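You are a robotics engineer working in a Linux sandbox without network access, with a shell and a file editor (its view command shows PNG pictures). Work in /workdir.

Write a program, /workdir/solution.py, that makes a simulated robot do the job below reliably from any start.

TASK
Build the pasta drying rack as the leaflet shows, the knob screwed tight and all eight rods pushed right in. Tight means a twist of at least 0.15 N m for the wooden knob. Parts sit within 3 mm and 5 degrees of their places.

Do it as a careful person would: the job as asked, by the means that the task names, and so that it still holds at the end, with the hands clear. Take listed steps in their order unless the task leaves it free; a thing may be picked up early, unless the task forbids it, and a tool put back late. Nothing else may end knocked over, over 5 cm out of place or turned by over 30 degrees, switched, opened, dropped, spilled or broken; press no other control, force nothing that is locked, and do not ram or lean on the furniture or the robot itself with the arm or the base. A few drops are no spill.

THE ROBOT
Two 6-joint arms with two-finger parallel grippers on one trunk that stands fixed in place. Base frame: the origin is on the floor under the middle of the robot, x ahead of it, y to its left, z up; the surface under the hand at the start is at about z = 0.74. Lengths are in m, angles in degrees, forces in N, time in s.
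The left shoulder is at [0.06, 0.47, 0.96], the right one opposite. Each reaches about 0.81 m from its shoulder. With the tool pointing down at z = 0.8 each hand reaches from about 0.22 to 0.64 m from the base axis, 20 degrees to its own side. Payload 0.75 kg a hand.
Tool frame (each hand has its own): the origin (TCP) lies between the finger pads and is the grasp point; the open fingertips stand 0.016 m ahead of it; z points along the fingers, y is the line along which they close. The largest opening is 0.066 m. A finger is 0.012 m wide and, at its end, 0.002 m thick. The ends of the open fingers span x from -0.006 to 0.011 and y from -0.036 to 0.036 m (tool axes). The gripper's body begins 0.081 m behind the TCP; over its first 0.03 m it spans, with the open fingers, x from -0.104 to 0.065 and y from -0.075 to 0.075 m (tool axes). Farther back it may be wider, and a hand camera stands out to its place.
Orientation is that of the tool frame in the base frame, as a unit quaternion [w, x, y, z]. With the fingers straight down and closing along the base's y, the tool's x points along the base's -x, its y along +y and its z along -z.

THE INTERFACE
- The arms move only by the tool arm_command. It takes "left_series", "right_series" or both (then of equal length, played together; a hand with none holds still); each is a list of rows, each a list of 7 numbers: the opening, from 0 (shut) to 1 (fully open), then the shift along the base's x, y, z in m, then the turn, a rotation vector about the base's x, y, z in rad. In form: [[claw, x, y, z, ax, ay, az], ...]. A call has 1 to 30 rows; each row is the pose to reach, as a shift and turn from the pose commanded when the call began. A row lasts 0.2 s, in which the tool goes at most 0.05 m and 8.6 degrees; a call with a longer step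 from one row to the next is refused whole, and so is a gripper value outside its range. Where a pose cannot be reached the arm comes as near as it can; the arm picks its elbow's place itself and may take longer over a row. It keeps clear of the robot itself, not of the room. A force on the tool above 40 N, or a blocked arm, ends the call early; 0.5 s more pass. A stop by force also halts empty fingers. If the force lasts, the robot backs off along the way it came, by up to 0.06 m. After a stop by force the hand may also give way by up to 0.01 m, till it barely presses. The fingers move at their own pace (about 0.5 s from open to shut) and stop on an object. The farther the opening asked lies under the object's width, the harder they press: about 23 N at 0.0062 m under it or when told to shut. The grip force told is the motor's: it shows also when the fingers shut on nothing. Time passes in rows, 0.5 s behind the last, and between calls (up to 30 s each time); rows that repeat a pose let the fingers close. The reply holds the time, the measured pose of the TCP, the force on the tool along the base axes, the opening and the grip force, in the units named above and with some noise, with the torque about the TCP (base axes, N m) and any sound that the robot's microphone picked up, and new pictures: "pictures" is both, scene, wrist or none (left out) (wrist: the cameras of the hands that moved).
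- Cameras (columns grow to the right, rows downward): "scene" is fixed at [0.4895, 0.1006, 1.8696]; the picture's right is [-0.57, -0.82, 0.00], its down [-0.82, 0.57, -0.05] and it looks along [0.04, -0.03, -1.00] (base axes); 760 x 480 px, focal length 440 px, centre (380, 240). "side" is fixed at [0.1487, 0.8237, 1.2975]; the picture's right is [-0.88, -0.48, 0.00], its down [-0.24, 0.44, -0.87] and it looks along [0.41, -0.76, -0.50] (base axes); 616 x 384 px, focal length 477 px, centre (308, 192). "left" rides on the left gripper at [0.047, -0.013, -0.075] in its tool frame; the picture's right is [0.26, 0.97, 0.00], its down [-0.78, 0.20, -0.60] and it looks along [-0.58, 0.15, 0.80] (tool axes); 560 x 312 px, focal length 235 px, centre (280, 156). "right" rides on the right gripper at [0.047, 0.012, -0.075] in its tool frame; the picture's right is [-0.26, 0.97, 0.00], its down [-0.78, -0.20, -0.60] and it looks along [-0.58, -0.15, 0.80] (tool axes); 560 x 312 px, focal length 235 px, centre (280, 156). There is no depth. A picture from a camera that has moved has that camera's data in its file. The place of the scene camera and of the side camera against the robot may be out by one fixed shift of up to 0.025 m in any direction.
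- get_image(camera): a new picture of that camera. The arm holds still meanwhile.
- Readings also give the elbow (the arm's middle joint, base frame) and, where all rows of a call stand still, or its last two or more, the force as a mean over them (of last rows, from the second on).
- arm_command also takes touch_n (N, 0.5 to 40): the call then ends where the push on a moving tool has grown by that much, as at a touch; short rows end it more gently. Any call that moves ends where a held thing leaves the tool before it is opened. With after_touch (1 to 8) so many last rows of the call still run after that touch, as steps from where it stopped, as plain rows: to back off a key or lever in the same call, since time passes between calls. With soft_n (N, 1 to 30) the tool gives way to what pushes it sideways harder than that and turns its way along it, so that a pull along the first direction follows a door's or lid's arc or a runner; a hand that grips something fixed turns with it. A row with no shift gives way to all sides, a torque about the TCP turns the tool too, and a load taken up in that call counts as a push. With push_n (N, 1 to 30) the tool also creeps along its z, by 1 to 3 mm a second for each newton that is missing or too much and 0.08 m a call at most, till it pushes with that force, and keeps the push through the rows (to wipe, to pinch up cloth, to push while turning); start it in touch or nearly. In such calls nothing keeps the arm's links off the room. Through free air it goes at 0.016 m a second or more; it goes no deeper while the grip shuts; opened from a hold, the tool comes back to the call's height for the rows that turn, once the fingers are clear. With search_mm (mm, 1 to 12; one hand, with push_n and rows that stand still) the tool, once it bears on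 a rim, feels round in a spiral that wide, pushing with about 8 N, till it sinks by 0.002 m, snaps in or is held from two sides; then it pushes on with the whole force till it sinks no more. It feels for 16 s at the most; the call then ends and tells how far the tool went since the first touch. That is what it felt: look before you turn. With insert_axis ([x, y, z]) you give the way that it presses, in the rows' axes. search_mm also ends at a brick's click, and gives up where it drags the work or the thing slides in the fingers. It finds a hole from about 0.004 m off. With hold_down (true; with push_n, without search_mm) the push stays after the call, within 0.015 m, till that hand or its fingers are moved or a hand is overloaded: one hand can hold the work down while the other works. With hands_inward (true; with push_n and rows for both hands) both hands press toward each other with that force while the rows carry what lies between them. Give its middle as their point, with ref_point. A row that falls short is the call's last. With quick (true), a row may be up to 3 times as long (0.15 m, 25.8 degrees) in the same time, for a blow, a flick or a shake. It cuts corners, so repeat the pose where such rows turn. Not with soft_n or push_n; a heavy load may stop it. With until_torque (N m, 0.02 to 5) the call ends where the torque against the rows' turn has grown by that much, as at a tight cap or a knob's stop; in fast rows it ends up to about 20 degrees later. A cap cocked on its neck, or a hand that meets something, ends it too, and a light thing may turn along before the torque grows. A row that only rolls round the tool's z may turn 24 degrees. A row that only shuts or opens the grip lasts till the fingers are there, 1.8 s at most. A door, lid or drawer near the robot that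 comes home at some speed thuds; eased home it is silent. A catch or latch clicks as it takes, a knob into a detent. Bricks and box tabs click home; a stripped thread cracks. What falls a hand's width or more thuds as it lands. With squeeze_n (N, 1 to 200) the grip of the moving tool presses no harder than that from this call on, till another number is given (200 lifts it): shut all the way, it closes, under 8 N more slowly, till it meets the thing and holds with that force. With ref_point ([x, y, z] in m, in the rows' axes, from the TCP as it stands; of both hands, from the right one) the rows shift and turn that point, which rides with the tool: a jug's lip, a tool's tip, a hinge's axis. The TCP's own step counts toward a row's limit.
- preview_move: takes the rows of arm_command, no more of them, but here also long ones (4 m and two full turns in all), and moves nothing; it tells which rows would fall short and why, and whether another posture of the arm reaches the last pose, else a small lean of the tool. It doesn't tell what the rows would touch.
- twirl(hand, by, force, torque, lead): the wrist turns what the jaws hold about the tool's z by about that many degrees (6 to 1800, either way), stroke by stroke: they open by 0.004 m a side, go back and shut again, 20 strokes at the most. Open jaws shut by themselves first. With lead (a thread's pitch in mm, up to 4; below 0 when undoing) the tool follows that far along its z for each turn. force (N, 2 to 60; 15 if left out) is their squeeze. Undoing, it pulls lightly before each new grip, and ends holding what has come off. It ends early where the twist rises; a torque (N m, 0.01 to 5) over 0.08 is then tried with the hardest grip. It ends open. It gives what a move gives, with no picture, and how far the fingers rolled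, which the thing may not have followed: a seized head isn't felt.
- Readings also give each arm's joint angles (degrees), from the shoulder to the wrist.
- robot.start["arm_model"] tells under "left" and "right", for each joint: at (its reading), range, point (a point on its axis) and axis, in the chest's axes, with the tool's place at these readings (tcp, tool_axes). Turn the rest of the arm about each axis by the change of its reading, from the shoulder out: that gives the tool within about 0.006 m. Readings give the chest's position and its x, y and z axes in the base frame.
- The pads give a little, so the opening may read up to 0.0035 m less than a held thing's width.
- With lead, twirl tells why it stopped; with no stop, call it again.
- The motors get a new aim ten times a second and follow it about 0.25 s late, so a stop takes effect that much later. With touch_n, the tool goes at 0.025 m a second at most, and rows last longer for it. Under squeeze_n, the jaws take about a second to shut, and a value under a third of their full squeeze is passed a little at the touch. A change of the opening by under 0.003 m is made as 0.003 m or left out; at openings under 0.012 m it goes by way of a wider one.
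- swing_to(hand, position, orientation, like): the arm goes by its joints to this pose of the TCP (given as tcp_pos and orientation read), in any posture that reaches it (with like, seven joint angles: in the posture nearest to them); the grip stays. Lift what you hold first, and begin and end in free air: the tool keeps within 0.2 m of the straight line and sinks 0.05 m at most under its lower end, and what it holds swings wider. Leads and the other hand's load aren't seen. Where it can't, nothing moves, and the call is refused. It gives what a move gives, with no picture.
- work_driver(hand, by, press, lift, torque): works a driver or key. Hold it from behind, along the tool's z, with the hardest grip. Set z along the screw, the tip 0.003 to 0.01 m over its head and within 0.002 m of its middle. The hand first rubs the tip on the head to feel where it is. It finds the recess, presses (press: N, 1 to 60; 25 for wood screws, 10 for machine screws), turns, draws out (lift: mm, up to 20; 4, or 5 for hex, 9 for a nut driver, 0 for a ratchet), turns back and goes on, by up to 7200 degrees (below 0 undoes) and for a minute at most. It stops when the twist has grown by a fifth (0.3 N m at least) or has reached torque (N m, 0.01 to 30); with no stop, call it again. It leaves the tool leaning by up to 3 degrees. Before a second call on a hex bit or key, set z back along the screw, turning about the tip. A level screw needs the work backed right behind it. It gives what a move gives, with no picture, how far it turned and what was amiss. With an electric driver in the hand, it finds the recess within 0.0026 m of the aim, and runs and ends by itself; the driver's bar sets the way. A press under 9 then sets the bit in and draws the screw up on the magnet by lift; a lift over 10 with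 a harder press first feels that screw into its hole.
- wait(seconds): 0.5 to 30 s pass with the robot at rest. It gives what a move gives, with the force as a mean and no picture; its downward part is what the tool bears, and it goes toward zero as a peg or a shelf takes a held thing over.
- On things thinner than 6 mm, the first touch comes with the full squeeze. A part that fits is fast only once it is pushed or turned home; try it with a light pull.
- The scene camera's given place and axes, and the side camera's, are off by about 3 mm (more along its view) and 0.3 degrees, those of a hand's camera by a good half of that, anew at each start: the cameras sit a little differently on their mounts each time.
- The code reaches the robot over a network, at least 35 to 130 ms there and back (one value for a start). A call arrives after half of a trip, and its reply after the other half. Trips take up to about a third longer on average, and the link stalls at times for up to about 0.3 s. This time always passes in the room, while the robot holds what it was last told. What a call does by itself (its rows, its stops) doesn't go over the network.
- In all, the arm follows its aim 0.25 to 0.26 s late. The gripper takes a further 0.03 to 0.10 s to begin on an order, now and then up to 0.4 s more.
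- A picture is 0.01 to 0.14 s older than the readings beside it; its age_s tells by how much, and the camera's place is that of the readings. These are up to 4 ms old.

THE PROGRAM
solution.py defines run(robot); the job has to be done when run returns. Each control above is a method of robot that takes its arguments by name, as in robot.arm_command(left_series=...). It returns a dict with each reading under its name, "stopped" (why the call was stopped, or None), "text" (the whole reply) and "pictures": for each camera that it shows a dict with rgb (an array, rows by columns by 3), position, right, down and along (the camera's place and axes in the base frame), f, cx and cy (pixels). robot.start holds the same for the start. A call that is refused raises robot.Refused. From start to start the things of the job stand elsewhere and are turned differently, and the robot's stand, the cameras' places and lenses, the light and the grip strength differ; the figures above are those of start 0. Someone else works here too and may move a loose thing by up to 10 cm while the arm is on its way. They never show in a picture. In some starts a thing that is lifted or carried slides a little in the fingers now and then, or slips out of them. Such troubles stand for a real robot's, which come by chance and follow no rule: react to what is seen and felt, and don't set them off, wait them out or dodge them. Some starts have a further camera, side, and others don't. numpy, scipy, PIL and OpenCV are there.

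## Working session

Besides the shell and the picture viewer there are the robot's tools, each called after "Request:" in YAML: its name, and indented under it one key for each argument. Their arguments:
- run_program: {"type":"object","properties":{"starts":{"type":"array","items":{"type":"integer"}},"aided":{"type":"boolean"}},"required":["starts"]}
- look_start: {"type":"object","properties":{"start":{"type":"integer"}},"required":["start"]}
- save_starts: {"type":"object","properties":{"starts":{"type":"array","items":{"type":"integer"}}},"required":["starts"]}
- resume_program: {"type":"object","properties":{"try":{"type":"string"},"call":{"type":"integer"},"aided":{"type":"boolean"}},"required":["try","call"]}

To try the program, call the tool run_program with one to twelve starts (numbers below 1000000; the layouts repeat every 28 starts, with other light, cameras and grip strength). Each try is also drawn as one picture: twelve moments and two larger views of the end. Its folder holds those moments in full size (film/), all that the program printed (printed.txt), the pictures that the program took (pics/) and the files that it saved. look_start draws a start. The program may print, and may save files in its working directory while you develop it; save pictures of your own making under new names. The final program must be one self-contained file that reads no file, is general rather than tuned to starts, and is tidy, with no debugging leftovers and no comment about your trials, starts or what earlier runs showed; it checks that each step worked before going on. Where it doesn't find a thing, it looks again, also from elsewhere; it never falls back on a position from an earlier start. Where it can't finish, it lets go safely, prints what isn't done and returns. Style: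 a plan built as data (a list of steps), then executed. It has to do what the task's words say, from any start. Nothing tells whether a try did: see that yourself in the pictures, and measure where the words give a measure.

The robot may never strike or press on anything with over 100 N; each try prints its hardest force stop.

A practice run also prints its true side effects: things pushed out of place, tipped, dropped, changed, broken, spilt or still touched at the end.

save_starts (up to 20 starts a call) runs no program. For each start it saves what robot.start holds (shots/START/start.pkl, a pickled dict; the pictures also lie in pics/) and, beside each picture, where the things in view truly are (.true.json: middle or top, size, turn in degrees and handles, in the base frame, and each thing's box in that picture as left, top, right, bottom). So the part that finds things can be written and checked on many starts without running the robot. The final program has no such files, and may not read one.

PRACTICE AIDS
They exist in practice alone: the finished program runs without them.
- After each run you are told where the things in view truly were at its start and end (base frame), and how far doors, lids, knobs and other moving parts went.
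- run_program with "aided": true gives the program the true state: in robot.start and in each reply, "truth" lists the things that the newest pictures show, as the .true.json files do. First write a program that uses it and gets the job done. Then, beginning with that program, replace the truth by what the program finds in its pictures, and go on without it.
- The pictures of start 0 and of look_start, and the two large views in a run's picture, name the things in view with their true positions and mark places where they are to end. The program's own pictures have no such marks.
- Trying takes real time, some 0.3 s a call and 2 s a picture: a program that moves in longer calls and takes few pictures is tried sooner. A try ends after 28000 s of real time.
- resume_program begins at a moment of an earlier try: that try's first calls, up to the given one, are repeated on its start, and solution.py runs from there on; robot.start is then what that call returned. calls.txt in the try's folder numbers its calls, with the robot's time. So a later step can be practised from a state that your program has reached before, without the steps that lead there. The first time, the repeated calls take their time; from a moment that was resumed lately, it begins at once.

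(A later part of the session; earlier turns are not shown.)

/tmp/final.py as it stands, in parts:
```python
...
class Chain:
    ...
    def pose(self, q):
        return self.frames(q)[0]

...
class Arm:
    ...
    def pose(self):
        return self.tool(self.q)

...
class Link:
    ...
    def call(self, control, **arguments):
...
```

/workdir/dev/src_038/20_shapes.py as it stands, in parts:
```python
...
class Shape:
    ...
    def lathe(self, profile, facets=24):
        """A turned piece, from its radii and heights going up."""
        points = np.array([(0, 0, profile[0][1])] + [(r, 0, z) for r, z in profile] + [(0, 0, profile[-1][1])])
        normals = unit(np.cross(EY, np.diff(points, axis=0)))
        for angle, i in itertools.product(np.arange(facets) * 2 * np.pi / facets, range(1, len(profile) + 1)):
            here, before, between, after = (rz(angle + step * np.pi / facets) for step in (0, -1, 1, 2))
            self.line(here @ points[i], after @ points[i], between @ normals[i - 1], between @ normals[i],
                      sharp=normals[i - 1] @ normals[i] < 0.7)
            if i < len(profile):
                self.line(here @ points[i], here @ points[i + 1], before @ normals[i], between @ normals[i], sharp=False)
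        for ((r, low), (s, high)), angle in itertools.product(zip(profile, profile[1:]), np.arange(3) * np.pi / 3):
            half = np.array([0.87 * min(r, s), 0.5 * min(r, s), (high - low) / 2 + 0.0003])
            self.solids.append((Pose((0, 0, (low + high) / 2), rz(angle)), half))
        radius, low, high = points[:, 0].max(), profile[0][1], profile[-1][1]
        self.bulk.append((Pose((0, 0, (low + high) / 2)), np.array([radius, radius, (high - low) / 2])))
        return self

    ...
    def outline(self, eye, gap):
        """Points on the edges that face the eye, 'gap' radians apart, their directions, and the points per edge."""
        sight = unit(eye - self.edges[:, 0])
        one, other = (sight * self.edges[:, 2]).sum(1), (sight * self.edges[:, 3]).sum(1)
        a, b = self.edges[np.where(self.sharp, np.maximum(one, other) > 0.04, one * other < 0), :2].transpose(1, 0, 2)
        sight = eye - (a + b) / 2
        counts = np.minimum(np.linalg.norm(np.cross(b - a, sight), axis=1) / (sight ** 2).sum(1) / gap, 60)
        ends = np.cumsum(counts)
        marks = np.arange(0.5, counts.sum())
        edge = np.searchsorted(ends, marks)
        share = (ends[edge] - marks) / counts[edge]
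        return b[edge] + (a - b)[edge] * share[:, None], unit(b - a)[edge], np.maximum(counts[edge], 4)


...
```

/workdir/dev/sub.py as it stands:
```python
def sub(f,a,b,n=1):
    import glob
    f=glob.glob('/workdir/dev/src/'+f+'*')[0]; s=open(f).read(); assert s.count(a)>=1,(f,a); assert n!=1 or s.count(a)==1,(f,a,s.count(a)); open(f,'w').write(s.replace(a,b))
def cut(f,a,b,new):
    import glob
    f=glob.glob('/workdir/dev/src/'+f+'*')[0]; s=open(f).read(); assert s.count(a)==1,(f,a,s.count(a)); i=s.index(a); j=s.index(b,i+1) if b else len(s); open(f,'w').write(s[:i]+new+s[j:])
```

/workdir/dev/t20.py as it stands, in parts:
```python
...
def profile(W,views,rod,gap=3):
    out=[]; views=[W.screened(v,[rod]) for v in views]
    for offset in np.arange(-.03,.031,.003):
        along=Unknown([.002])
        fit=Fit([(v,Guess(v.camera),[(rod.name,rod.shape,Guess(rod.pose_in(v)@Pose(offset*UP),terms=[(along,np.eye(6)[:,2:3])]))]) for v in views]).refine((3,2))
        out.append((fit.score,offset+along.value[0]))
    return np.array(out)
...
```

```bash
cd /workdir; cat dev/src/00_base* dev/src/10_arm*
```

```text
import contextlib
import copy
import functools
import itertools

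import cv2
import numpy as np
from scipy.spatial.transform import Rotation

DEG = np.pi / 180
EX, EY, UP = np.eye(3)
HANDS = ("left", "right")


class Trouble(Exception):
    """A step did not work."""


# ---------------------------------------------------------------- geometry

def rx(a):
    c, s = np.cos(a), np.sin(a)
    return np.array([[1, 0, 0], [0, c, -s], [0, s, c]])


def ry(a):
    c, s = np.cos(a), np.sin(a)
    return np.array([[c, 0, s], [0, 1, 0], [-s, 0, c]])


def rz(a):
    c, s = np.cos(a), np.sin(a)
    return np.array([[c, -s, 0], [s, c, 0], [0, 0, 1]])


def norm(v):
    return float(np.linalg.norm(v))


def unit(v):
    v = np.asarray(v, float)
    return v / np.maximum(np.linalg.norm(v, axis=-1, keepdims=True), 1e-12)


def turn(vector):
    return cv2.Rodrigues(np.asarray(vector, float))[0]


def rotvec(rot):
    return Rotation.from_matrix(rot).as_rotvec()


def wrap(angle, period=2 * np.pi):
    return (angle + period / 2) % period - period / 2


def heading(v):
    return float(np.arctan2(v[1], v[0]))


def level_distance(a, b):
    return norm((a - b)[:2])


def skew(v):
    return np.array([[0, -v[2], v[1]], [v[2], 0, -v[0]], [-v[1], v[0], 0]])


class Pose:
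    """A place p and axes R."""

    def __init__(self, p=(0, 0, 0), R=None):
        self.p = np.array(p, float)
        self.R = np.eye(3) if R is None else np.array(R, float)

    def __matmul__(self, other):
        return Pose(self.p + self.R @ other.p, self.R @ other.R)

    def __call__(self, points):
        return np.asarray(points, float) @ self.R.T + self.p

    def local(self, points):
        return (np.asarray(points, float) - self.p) @ self.R

    def inv(self):
        return Pose(-self.p @ self.R, self.R.T)

    def shifted(self, shift):
        return Pose(self.p + shift, self.R)

    def swung(self, pivot, vector):
        """Turned about the pivot by the rotation vector."""
        return Pose(pivot + turn(vector) @ (self.p - pivot), turn(vector) @ self.R)

    def nudged(self, step):
        """Shifted and turned along its own axes."""
        return self @ Pose(step[:3], turn(step[3:]))

    def step_to(self, other):
        return np.r_[self.local(other.p), rotvec(self.R.T @ other.R)]

    def towards(self, other, share):
        return self.nudged(self.step_to(other) * share)

    @property
    def yaw(self):
        return heading(self.R[:, 0])

    @property
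    def lean(self):
        return float(np.arccos(np.clip(self.R[2, 2], -1, 1)))


def tool_axes(azimuth, tilt, roll=0.0):
    """Fingers tilted from straight down towards the azimuth; roll 0 has the camera below."""
    return rz(azimuth) @ ry(np.pi - tilt) @ rz(roll)


# ---------------------------------------------------------------- the arms

MOVING_JOINTS = [0, 1, 3, 4, 5, 6]
FULL_OPENING = 0.066
STIFFNESS = np.array([160, 265, 300, 70, 130, 20])


class Chain:
    """Kinematics of one arm, from the robot's own arm model."""

    def __init__(self, start, hand):
        model = start["arm_model"][hand]
        points = np.array(model["point"]) + np.round(start["chest position"], 3)
        self.shoulder = points[1]
        self.sense = model["axis"][0][2]
        upper = points[3] - points[1]
        self.upper = norm(upper)
        self.fore = norm(points[5] - points[3])
        self.hand = norm(np.array(model["tcp"]) - model["point"][5])
        self.crook = np.arcsin(upper[:2] @ rz(self.sense * model["at"][0] * DEG)[:2, 0] / self.upper)
        self.crook -= model["at"][1] * DEG
        self.low, self.high = np.array(model["range"])[MOVING_JOINTS].T * DEG

    def frames(self, q):
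        """The tool's pose, a point on each joint's axis, and the axes."""
        waist = rz(self.sense * q[0])
        elbow = self.shoulder + waist @ ry(q[1] + self.crook)[:, 2] * self.upper
        fore = waist @ ry(q[1] + q[2])
        wrist = elbow + fore[:, 2] * self.fore
        rolled = fore @ rz(self.sense * q[3])
        R = rolled @ ry(q[4]) @ rz(self.sense * q[5])
        points = np.array([self.shoulder, self.shoulder, elbow, wrist, wrist, wrist])
        axes = np.array([self.sense * UP, waist[:, 1], waist[:, 1], self.sense * fore[:, 2],
                         rolled[:, 1], self.sense * R[:, 2]])
        return Pose(wrist + R[:, 2] * self.hand, R), points, axes

    def pose(self, q):
        return self.frames(q)[0]

    def jacobian(self, q, point):
        _, points, axes = self.frames(q)
        return np.hstack([np.cross(axes, point - points), axes]).T

    def posture(self, pose):
        """The joint angles that reach the pose with the elbow up and the wrist bent forward; or None."""
        wrist = pose.p - pose.R[:, 2] * self.hand - self.shoulder
        reach = norm(wrist)
        if not 0.1 < reach < self.upper + self.fore - 0.002:
            return None
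        azimuth = heading(wrist)
        slope = np.arccos(wrist[2] / reach)
        upper = slope - np.arccos((self.upper ** 2 + reach ** 2 - self.fore ** 2) / (2 * self.upper * reach))
        fore = slope + np.arccos((self.fore ** 2 + reach ** 2 - self.upper ** 2) / (2 * self.fore * reach))
        M = (rz(azimuth) @ ry(fore)).T @ pose.R
        q = np.array([self.sense * azimuth, upper - self.crook, fore - upper + self.crook,
                      self.sense * np.arctan2(M[1, 2], M[0, 2]), np.arccos(np.clip(M[2, 2], -1, 1)),
                      self.sense * np.arctan2(M[2, 1], -M[2, 0])])
        return q if np.all(q > self.low) and np.all(q < self.high) else None

    def slack(self, q):
        """How far each joint sags under the arm's weight, and half the width of its friction band."""
        pose, points, axes = self.frames(q)
        centres = np.array([0.3 * points[1] + 0.7 * points[2], (points[2] + points[3]) / 2,
                            points[3] + 0.09 * pose.R[:, 2]])
        weights = np.outer([7.8, 6.9, 8.8], -UP)
        shoulder = np.cross(centres - points[1], weights).sum(0) @ axes[1]
        elbow = np.cross(centres[1:] - points[2], weights[1:]).sum(0) @ axes[2]
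        sag = np.array([0, 0.19 * shoulder, 0.09 * elbow, 0, 0.05, 0])
        band = np.array([0.17, 0.6 + 0.08 * abs(shoulder), 0.45, 0.42, 0.25, 0.35])
        return sag * DEG, band * DEG


class Arm:
    """One arm, moved in true coordinates: its joints' zero errors, sag and friction are allowed for."""

    def __init__(self, link, hand):
        self.link, self.name = link, hand
        self.chain = Chain(link.reading, hand)
        self.zero = np.zeros(6)
        self.shift = np.zeros(3)
        self.trim = {1: np.zeros(6), -1: np.zeros(6)}
        self.command = self.read_pose()
        self.grip = 1.0
        self.force = np.zeros(3)
        self.aim = self.q

    def read(self, what):
        return np.array(self.link.reading[f"{self.name}_{what}"], float)

    def read_q(self):
        q = self.read("joint angles")[MOVING_JOINTS] * DEG
        place = self.read("tcp_pos")
        J = self.chain.jacobian(q, place)[:3]
        return q + J.T @ np.linalg.solve(J @ J.T + 0.01 * np.eye(3), place - self.chain.pose(q).p)

    def read_pose(self):
        return self.chain.pose(self.read_q())

    @property
    def q(self):
        return self.read_q() + self.zero

    @property
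    def pose(self):
        return self.tool(self.q)

    @property
    def target(self):
        return self.tool(self.aim)

    @property
    def opening(self):
        return float(self.read("opening"))

    def tool(self, q):
        return self.chain.pose(q).shifted(self.shift)

    def correct(self, errors):
        """Takes in newly found errors of the joints' zeros and of the arm's place."""
        self.zero, self.aim, self.shift = self.zero + errors[:6], self.aim + errors[:6], self.shift + errors[6:]

    def rest(self):
        """Takes where the arm is as where it should be."""
        self.force, self.aim = np.zeros(3), self.q
        pose, like = self.chain.pose(self.lead(self.aim, np.zeros(6))), np.insert(self.read_q() / DEG, 2, 0.0)
        x, y, z, w = Rotation.from_matrix(pose.R).as_quat().tolist()
        try:
            self.link.call("swing_to", hand=self.name, position=pose.p.tolist(), orientation=[w, x, y, z], like=like.tolist())
            self.command = pose
        except Trouble:
            self.command = self.read_pose()

    def posture(self, pose):
        return self.chain.posture(pose.shifted(-self.shift))

    def solve(self, pose):
        q = self.posture(pose)
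        if q is None:
            raise Trouble(f"the {self.name} hand cannot reach there")
        return q

    def lead(self, q, way):
        """The joint command that brings the joints to q when they come in the given directions."""
        sag, band = self.chain.slack(q)
        trim = np.where(way > 0, self.trim[1], np.where(way < 0, self.trim[-1], (self.trim[1] + self.trim[-1]) / 2))
        strain = self.force @ self.chain.jacobian(q, self.chain.pose(q).p)[:3] / STIFFNESS if self.force.any() else 0
        return q - self.zero - sag + way * band + trim + strain

    def send(self, commands, **options):
        """Plays joint commands as rows, in as many calls as they need; tells whether a torque ended them."""
        rows, last = [], self.command
        for pose in map(self.chain.pose, commands):
            step = last.step_to(pose)
            rolling = norm(step[:3]) < 1e-6 and norm(step[3:5]) < 1e-6
            count = int(max(norm(step[:3]) / 0.048, norm(step[3:]) / ((23 if rolling else 8.3) * DEG))) + 1
            rows += [last.towards(pose, (i + 1) / count) for i in range(count)]
            last = pose
        while rows:
            part, rows = rows[:30], rows[30:]
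            series = [[self.grip, *(pose.p - self.command.p), *rotvec(pose.R @ self.command.R.T)] for pose in part]
            stop = self.link.call("arm_command", **{self.name + "_series": np.array(series).tolist()}, **options)["stopped"]
            self.command = part[-1]
            if stop:
                self.rest()
                if "torque" in stop and options:
                    return True
                raise Trouble(f"the {self.name} arm was {stop}")
        return False

    def follow(self, path, free=True):
        """Goes through the true joint angles of the path and comes to rest inside the friction band."""
        commands, way, last = [], np.zeros(6), self.q if free else self.aim
        turned = last
        for q in path:
            ahead = np.where(np.abs(q - last) > 0.03 * DEG, np.sign(q - last), way)
            turned, way, last = np.where(ahead == way, turned, last), ahead, q
            commands.append(self.lead(q, way))
        self.aim = path[-1]
        self.send(commands + commands[-1:] * 2 + [self.lead(self.aim, np.zeros(6))])
        servo_log(self, path, way, turned, free)
        miss = np.clip(self.aim - self.q, -0.5 * DEG, 0.5 * DEG) * free * (np.abs(self.aim - turned) > 0.7 * DEG)
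        for side in (1, -1):
            self.trim[side] = np.clip(self.trim[side] + 0.4 * miss * (way == side), -0.7 * DEG, 0.7 * DEG)

    def line(self, pose, pace):
        """Joint angles along the straight way to the pose."""
        begin = self.target
        step = begin.step_to(pose)
        count = int(max(norm(step[:3]) / pace, norm(step[3:]) / (pace * 5))) + 1
        path = [self.solve(begin.towards(pose, (i + 1) / count)) for i in range(count)]
        if np.abs(np.diff([self.aim] + path, axis=0)).max() > 45 * DEG:
            raise Trouble(f"the {self.name} arm cannot go straight there")
        return path

    def glide(self, pose, pace=0.01):
        self.force = np.zeros(3)
        self.follow(self.line(pose, pace))

    def press(self, pose, force=(0, 0, 0), pace=0.003):
        """Glides while in touch with something, leaning on it with the force."""
        self.force = np.array(force, float)
        self.follow(self.line(pose, pace), free=False)

    def settle(self, pose, within, way=None, point=(0, 0, 0), tries=4):
        """Comes to the pose along the way, with a new run-up while the tool's point ends too far to the side."""
        level = way is not None and abs(way[2]) < 0.5
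        run_up = -0.015 * pose.R[:, 2] if way is None else 0.008 * UP - 0.015 * way
        run_up *= next((share for share in (1, 0.6) if self.posture(pose.shifted(share * run_up)) is not None), 0.3)
        way = pose.R[:, 2] if way is None else way
        for attempt in range(tries):
            if attempt or norm(self.target.p - pose.p) < 0.008:
                if level:
                    self.glide(self.target.shifted(-0.019 * way))
                self.glide(pose.shifted(run_up))
            self.glide(pose, 0.005)
            miss = self.pose(point) - pose(point)
            if norm(np.cross(miss, way)) < within and abs(miss @ way) < 2.5 * within:
                break
        note("settle", attempt, miss * 1e3)

    def roll(self, angle, pace, **options):
        """Turns the last joint alone to the angle; tells whether a torque ended the turn."""
        way = np.r_[np.zeros(5), np.sign(angle - self.aim[5])]
        angles = np.linspace(self.aim[5], angle, int(abs(angle - self.aim[5]) / pace) + 2)[1:]
        path = [np.r_[self.aim[:5], each] for each in angles]
        self.aim = path[-1]
        return self.send([self.lead(q, way) for q in path], **options)

    def set_opening(self, width):
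        self.grip = float(np.clip(width / FULL_OPENING, 0, 1))
        if self.link.call("arm_command", **{self.name + "_series": [[self.grip, 0, 0, 0, 0, 0, 0]] * 2})["stopped"]:
            self.rest()


class Link:
    """The robot, with its newest readings."""

    def __init__(self, robot):
        self.robot = robot
        self.reading = dict(robot.start)

    def call(self, control, **arguments):
        try:
            reply = getattr(self.robot, control)(**arguments)
        except self.robot.Refused as refusal:
            raise Trouble(f"{control} was refused: {refusal}") from None
        self.reading.update(reply)
        return reply
```

```bash
cd /workdir; cat dev/src/35_space*
```

```text
# ---------------------------------------------------------------- keeping clear of things

def span(x, y, z):
    """A box from its limits in mm."""
    limits = np.array([sorted(x), sorted(y), sorted(z)]) / 1000
    return Pose(limits.mean(1)), (limits[:, 1] - limits[:, 0]) / 2


HAND_BODY = [span((-27, 27), (-76, 76), (-108, -78)), span((-33, 33), (-35, 35), (-215, -108)),
             span((-108, -52), (-24, 24), (-150, -96)), span((-52, -27), (-15, 15), (-150, -112)),
             span((27, 66), (-25, 25), (-104, -72))]
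FINGER = [((-25, 25), (5, 29), (-78, -30)), ((-18, 17), (1, 22), (-30, -8)), ((-12, 12), (0, 14), (-8, 8)),
          ((-8, 8), (0, 8), (8, 15)), ((-6, 6), (0, 4), (15, 20))]


def finger_boxes(opening):
    return [span(x, side * (np.array(y) + opening * 500), z) for side in (1, -1) for x, y, z in FINGER]


def limb(a, b, half):
    z = unit(b - a)
    y = unit([-z[1], z[0] + 1e-9, 0])
    return Pose((a + b) / 2, np.array([skew(y) @ z, y, z]).T), np.array([half, half, norm(b - a) / 2 + 0.02])


def arm_boxes(arm, q, opening):
    """Boxes round the upper arm, the forearm, the hand's body and its fingers."""
    tool, points, _ = arm.chain.frames(q)
    points = points + arm.shift
    return [limb(points[1], points[2], 0.05), limb(points[2], points[3], 0.038)] + \
        placed(tool.shifted(arm.shift), HAND_BODY + finger_boxes(opening))


def stacked(boxes):
    return np.array([at.p for at, _ in boxes]), np.array([at.R for at, _ in boxes]), np.array([half for _, half in boxes])


def gaps_between(mine, theirs, most=0.08):
    """For each box of one stack, a lower bound on its distance from another stack; below 0 they overlap."""
    (p, R, a), (o, S, b) = mine, theirs
    beyond = np.maximum(np.abs(np.einsum("mij,nmi->nmj", S, p[:, None] - o)) - b, 0)
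    i, j = np.nonzero(np.linalg.norm(beyond, axis=2) - np.linalg.norm(a, axis=1)[:, None] < most)
    A, B = R[i].transpose(0, 2, 1), S[j].transpose(0, 2, 1)
    crossed = A[:, :, None, [1, 2, 0]] * B[:, None, :, [2, 0, 1]] - A[:, :, None, [2, 0, 1]] * B[:, None, :, [1, 2, 0]]
    axes = np.concatenate([A, B, unit(crossed.reshape(-1, 9, 3) + 1e-9)], 1)
    apart = np.abs(axes @ (o[j] - p[i])[..., None]) - np.abs(axes @ R[i]) @ a[i][..., None] - np.abs(axes @ S[j]) @ b[j][..., None]
    gaps = np.full(len(p), most)
    np.minimum.at(gaps, i, apart.max(1)[:, 0])
    return gaps


class Space:
    """The room that one arm has, with its fingers at an opening and perhaps a load."""

    SWEEP = np.array([0.65, 0.65, 0.5, 0.25, 0.3, 0.15])

    def __init__(self, arm, opening, obstacles, load=()):
        self.arm = arm
        self.kit = stacked([(at, half + 0.006) for at, half in HAND_BODY] + finger_boxes(opening) + list(load))
        self.obstacles = stacked(obstacles)
        self.low = np.maximum(arm.chain.low + 7 * DEG, np.array([-100, -70, 24, -180, 12, -180]) * DEG) + arm.zero
        self.high = np.minimum(arm.chain.high - DEG, np.array([100, 90, 155, 168, 114, 168]) * DEG) + arm.zero

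    def gaps(self, q):
        tool, points, axes = self.arm.chain.frames(q)
        points = points + self.arm.shift
        limbs = stacked([limb(points[1], points[2], 0.056), limb(points[2], points[3], 0.044)])
        kit = tool(self.kit[0]) + self.arm.shift, tool.R @ self.kit[1], self.kit[2]
        off_waist_axis = (points[3] - points[0]) @ np.cross(axes[1], UP) - 0.07
        return np.r_[gaps_between([np.concatenate(pair) for pair in zip(limbs, kit)], self.obstacles), off_waist_axis]

    def gap(self, q):
        return self.gaps(q).min()

    def awkward(self, q):
        """How near the joints are to a straight wrist, a straight elbow or their limits."""
        shortfalls = np.r_[(30 * DEG - q[4]) / (10 * DEG), (58 * DEG - q[2]) / (14 * DEG),
                           1 - np.minimum(q - self.low, self.high - q) / (15 * DEG)]
        return float((np.maximum(shortfalls, 0) ** 2).sum())

    def rate(self, poses, least=0.0015, limit=np.inf):
        """The cost of passing through the poses, and the joint angles at each; or None."""
        chain = list(itertools.takewhile(self.allows, map(self.arm.posture, poses)))
        if len(chain) < len(poses) or np.abs(np.diff(chain, axis=0)).max(initial=0) > 1.3:
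            return None
        cost = max(map(self.awkward, chain))
        if cost >= limit:
            return None
        gaps = np.min([self.gaps(q) for q in chain], 0)
        cost += (max(0, 0.02 - gaps[:2 + len(HAND_BODY)].min()) / 0.01) ** 2
        return (cost, chain) if gaps.min() > least and cost < limit else None

    def allows(self, q):
        return q is not None and bool(np.all(q > self.low) and np.all(q < self.high))

    def length(self, a, b):
        return np.linalg.norm((b - a) * self.SWEEP, axis=-1)

    def advance(self, a, b, margin):
        """The share of the way from a to b that keeps the margin."""
        length, share, good = max(self.length(a, b), 1e-6), 0.0, 0.0
        while True:
            spare = self.gap(a + (b - a) * share) - margin(a + (b - a) * share)
            if spare < 0 or share == 1:
                return good if spare < 0 else 1.0
            good, share = share, min(1.0, share + max(0.7 * spare, 0.008) / length)

    def route(self, start, goal):
        """Joint angles to pass, in straight joint moves, with as much clearance as is to be had."""
        for clearance, growth, effort in ((0.025, 0.12, 250), (0.018, 0.05, 300), (0.01, 0.02, 600)):
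            path = self.grow(start, goal, clearance, growth, effort)
            if path:
                return path
        raise Trouble(f"the {self.arm.name} arm finds no free way")

    def grow(self, start, goal, clearance, growth, effort):
        """A route by two random trees that grow together; or None."""
        ends = [(q, self.gap(q) - 0.002) for q in (start, goal)]

        def margin(q):
            return min(clearance, *(gap + growth * self.length(q, end) for end, gap in ends))

        def cleared(a, b):
            return self.advance(a, b, margin) == 1

        if cleared(start, goal):
            return [start, goal]
        random = np.random.default_rng(1)
        trees = [[[start]], [[goal]]]
        for count in range(effort):
            grown, other = trees[count % 2], trees[1 - count % 2]
            middle = start + (goal - start) * random.random()
            aim = middle + random.normal(size=6) * random.uniform(0.02, 0.1 + count / 1000) / self.SWEEP
            aim, tips = np.clip(aim - (0, 0.15, 0, 0, 0, 0), self.low, self.high), []
            for tree in (grown, other):
                branch = tree[int(np.argmin(self.length(np.array([way[-1] for way in tree]), aim)))]
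                share = self.advance(branch[-1], aim, margin)
                if share == 0:
                    break
                aim = branch[-1] + (aim - branch[-1]) * share
                tree.append(branch + [aim])
                tips.append(tree[-1])
            if len(tips) == 2 and share == 1:
                path = tips[0] + tips[1][-2::-1]
                return self.shortened(path if count % 2 == 0 else path[::-1], cleared, random)
        return None

    def shortened(self, path, cleared, random):
        for _ in range(40):
            if len(path) > 2:
                i, j = sorted(random.choice(len(path) - 1, 2, replace=False))
                a, b = (path[k] + (path[k + 1] - path[k]) * np.clip(random.uniform(-0.5, 1.5), 0, 1) for k in (i, j))
                if cleared(a, b):
                    path = path[:i + 1] + [a, b] + path[j + 1:]
                    path = path[:1] + [q for before, q in zip(path, path[1:]) if self.length(before, q) > 1e-9]
        kept = path[:1]
        for q, after in zip(path[1:], path[2:]):
            if not cleared(kept[-1], after):
                kept.append(q)
        return kept + path[-1:]

    def travel(self, path):
        arm, run = self.arm, []
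        for a, b in zip(path, path[1:]):
            count = int(max(self.length(a, b) / 0.04, np.abs(b - a).max() / (7 * DEG))) + 1
            run += [a + (b - a) * (i + 1) / count for i in range(count)]
        arm.force = np.zeros(3)
        arm.follow(run)
        if np.abs(arm.q - arm.aim).max() > 12 * DEG:
            arm.rest()
            raise Trouble(f"the {arm.name} arm was held up on its way")
```

```bash
cd /workdir/dev; cat > /tmp/e2.py <<'E'
from sub import *
sub('10','''            self.link.call("swing_to", hand=self.name, position=pose.p.tolist(), orientation=[w, x, y, z], like=like.tolist())''','''            self.link.call("swing_to", hand=self.name, position=pose.p.tolist(), orientation=[w, x, y, z],
                           like=like.tolist())''')
sub('10','''            stop = self.link.call("arm_command", **{self.name + "_series": np.array(series).tolist()}, **options)["stopped"]''','''            stop = self.play(np.array(series).tolist(), **options)''')
sub('10','''    def send(self, commands, **options):''','''    def play(self, rows, **options):
        """Plays rows with this hand; gives why they were stopped, or None."""
        return self.link.call("arm_command", **{self.name + "_series": rows}, **options)["stopped"]

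    def send(self, commands, **options):''')
sub('10','''if self.link.call("arm_command", **{self.name + "_series": [[self.grip, 0, 0, 0, 0, 0, 0]] * 2})["stopped"]:''','''if self.play([[self.grip, 0, 0, 0, 0, 0, 0]] * 2):''')
sub('20','''        a, b = self.edges[np.where(self.sharp, np.maximum(one, other) > 0.04, one * other < 0), :2].transpose(1, 0, 2)
''','''        facing = np.where(self.sharp, np.maximum(one, other) > 0.04, one * other < 0)
        a, b = self.edges[facing, :2].transpose(1, 0, 2)
''') if 0 else None
sub('20','''        for ((r, low), (s, high)), angle in itertools.product(zip(profile, profile[1:]), np.arange(3) * np.pi / 3):''','''        for ((r, low), (s, high)), angle in itertools.product(zip(profile, profile[1:]), np.arange(3) * np.pi / 3):''')
E
PYTHONPATH=. python3 /tmp/e2.py; cd src;  awk 'length>120 && !/^ *(note|keep_fit|servo_log|checkpoint)\(/ && !/# dev$/ {print FILENAME":"FNR": "$0}' *.py
```

```text
20_shapes.py:60:                 self.line(here @ points[i], here @ points[i + 1], before @ normals[i], between @ normals[i], sharp=False)
30_fit.py:127:     """For each of the steps along a rod's axis, how much the view's edges and colours speak for the rod's being there."""
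30_fit.py:136:     distance, clarity = view.find_edges(pixels[:, :2].reshape(-1, 2), np.repeat(unit(along)[:, ::-1] * (1, -1), 2, 0), 2)
30_fit.py:145:     return ((support - 0.4) * shown) @ np.repeat([1 / 2, 1 / 5], (2, 5)) * np.minimum(np.linalg.norm(along, axis=1), 1.5)
30_fit.py:208:                     rows.append((*view.find_edges(pixels, normals, reach), np.einsum("ni,nij->nj", normals, J), names, counts))
30_fit.py:215:                 weight = clarity ** 2 / (1 + ((distance - J @ step) / width) ** 2) ** 2 / (0.4 * width ** 2 + 0.02 * counts)
35_space.py:37:     return np.array([at.p for at, _ in boxes]), np.array([at.R for at, _ in boxes]), np.array([half for _, half in boxes])
35_space.py:48:     apart = np.abs(axes @ (o[j] - p[i])[..., None]) - np.abs(axes @ R[i]) @ a[i][..., None] - np.abs(axes @ S[j]) @ b[j][..., None]
40_world.py:9: PLAY = {"post": spread(0.2, 0.4, 0.7, 1.0), "pale hub": spread(0.25, 0.4, 0.5, 1.2), "dark hub": spread(0.25, 0.5, 0.5, 1.2),
40_world.py:76:             unknown = Unknown(PLAY[self.kind] * ((1, 1, 1, wide, wide, 1) if self.kind == "post" else (1, 1, wide, 1, 1, 1)))
40_world.py:104:         self.told_mounts = {hand: arm.read_pose().inv() @ camera_pose(pictures[hand]) for hand, arm in self.arms.items()}
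40_world.py:151:         return self.screened(view, guesses), camera, [(thing.name, thing.shape, guess) for thing, guess in guesses.items()]
40_world.py:164:             here = {thing: Guess(thing.place, None, Guess(view.tools[thing.arm.name]), guess.terms) if thing.arm else guess
40_world.py:176:         """Updates the things' places; tells whether the wanted ones were found and, if 'witnessed', one of the others."""
40_world.py:225:             boxes += [box for thing in self.held(other) for box in placed(other.tool(q) @ thing.place, thing.shape.bulk)]
40_world.py:256:             R = tool_axes(heading(point - arm.chain.shoulder) + side * azimuth * DEG, (tilt + steeper) * DEG, side * roll * DEG)
45_search.py:21:     "pale hub": [(PALE, None), BORE], "dark hub": [(REDDISH, None), BORE], "knob": [(tint((-1.4, 0.45), (0.28, 0.6), (-0.2, 0.55)), None)],
45_search.py:104:         return (np.where(self.clear[cells], self.view.edge_map(reach)[(layers, *cells)], 0.3) * shown).sum(1) / (shown.sum(1) + 1)
45_search.py:127:         return max((self.polished(place + (0, 0, 0, spin * DEG)) for place in leaders[scores[best] > 0.7 * scores.max()][:5]
50_calibrate.py:42:         sightings = [(View(shot.picture, mount.base), mount, [("fingers", finger_shape(shot.openings[hand]), Guess(Pose()))])
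55_lookout.py:57:         for kind, half, top in (("rest", (0.065, 0.08), ROD_REST_HEIGHT - ROD_RADIUS), ("foot", FOOT_HALF, FOOT_HEIGHT)):
55_lookout.py:147:                 screened = world.screened(view, [other for other in world.things.values() if any(map(other.rests_on, things))])
55_lookout.py:148:                 search = Search(screened, "post in holder" if standing else thing.kind, Pose(R=pose.R) if thing.tumbled else Pose())
60_hands.py:11:              "pale hub": [(0, 0, 0), (1, 0, 0.011), (3, 0, 0.021)], "dark hub": [(0, 0, 0), (1, 0, 0.011), (3, 0, 0.021)]}
60_hands.py:12: HOOKING = {"foot": (FOOT_HEIGHT - 0.009, 10, 13), "pale hub": (HUB_HEIGHT - 0.006, 4, 3), "dark hub": (HUB_HEIGHT - 0.006, 4, 3)}
60_hands.py:47:         tool = backed(Pose(pose((0, 0, height)) - short * np.sign(tilt) * ahead, np.c_[np.cross(y, z), y, z]), GRIP_DEPTH)
60_hands.py:51:         if thing.kind not in ("rod", "post") or gaps_between(palm, stacked(placed(grasp.inv(), thing.shape.bulk))).min() > 0.008:
60_hands.py:52:             yield cost + 8 * abs(square_on @ axis) + anyhow * ((tilt / 25) ** 2 + (thing.kind == "rod") * 40 * abs(height)), grasp
60_hands.py:158:         return Joint(Thing(self.carrier.name, leaned), self.seats, self.mouth - give * self.way, self.way, self.depth + give)
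60_hands.py:203:             picks = [(cost, space.rate(pick_tools(thing, grasp), least, limit - cost), grasp) for cost, grasp in choices]
60_hands.py:273:         places = [place for place in places if gaps_between(stacked(placed(place, thing.shape.bulk)), boxes).min() > 0.055]
65_join.py:98:         if not world.see([world.look(arm.name)], [thing], wides=(2, 5)) or level_distance(thing.pose.p, points[0]) > 0.015:
65_join.py:122:         for length, angle, arm in itertools.product((0.06, 0.09, 0.13), (0, 20, -20, 40, -40, 60, -60), world.arms.values()):
65_join.py:202:             arm.settle(course.tool(seat, thing.place.inv(), course.depth + gap), ALIGNED, course.inward, thing.place(joint.tip(seat)), 3)
65_join.py:206:         """Lowers the thing a little way in, feeling round so widely if it bears on the rim; tells whether it went in."""
65_join.py:264:         """Pushes the rod to the bottom of its hole and lets the post come back upright; tells whether it was in the hole."""
65_join.py:267:             arm.press(course.tool(seat, rod.place.inv(), -beyond).swung(course.carrier.pose(joint.mouth), pitch * DEG * across), pace=0.002)
65_join.py:369:                 choice = planner.grasp(thing, joint, arms, 5.0) or planner.grasp(thing, joint, self.world.arms.values(), limit)
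70_rack.py:7: LEVELS = {"pale hub": POST_SHOULDER, "spacer": POST_SHOULDER + HUB_HEIGHT, "dark hub": POST_SHOULDER + HUB_HEIGHT + SPACER_HEIGHT}
70_rack.py:43:             goal = arm.chain.shoulder * (1, 1, 0) + radius * rz(-np.sign(arm.chain.shoulder[1]) * angle * DEG)[:, 0] + TABLE * UP
70_rack.py:47:             cost += sum((max(0, 0.3 - level_distance(goal, thing.pose.p)) / 0.06) ** 2 for thing in others if thing.kind in ("rest", "holder"))
70_rack.py:48:             crowding = {thing.name for thing in others if thing.name in SMALL_PARTS and level_distance(goal, thing.pose.p) < 0.15}
70_rack.py:59:                     yield cost + 5 * len(blockers) + 15 * abs(bend) + 3 * norm(goal - foot.pose.p), [corners[0], *points[1::2]], blockers, swept
70_rack.py:123:                 stopped = arm.roll(arm.aim[5] + way * min(50 * DEG, (end - arm.aim[5]) * way), 8 * DEG, until_torque=0.1)
```

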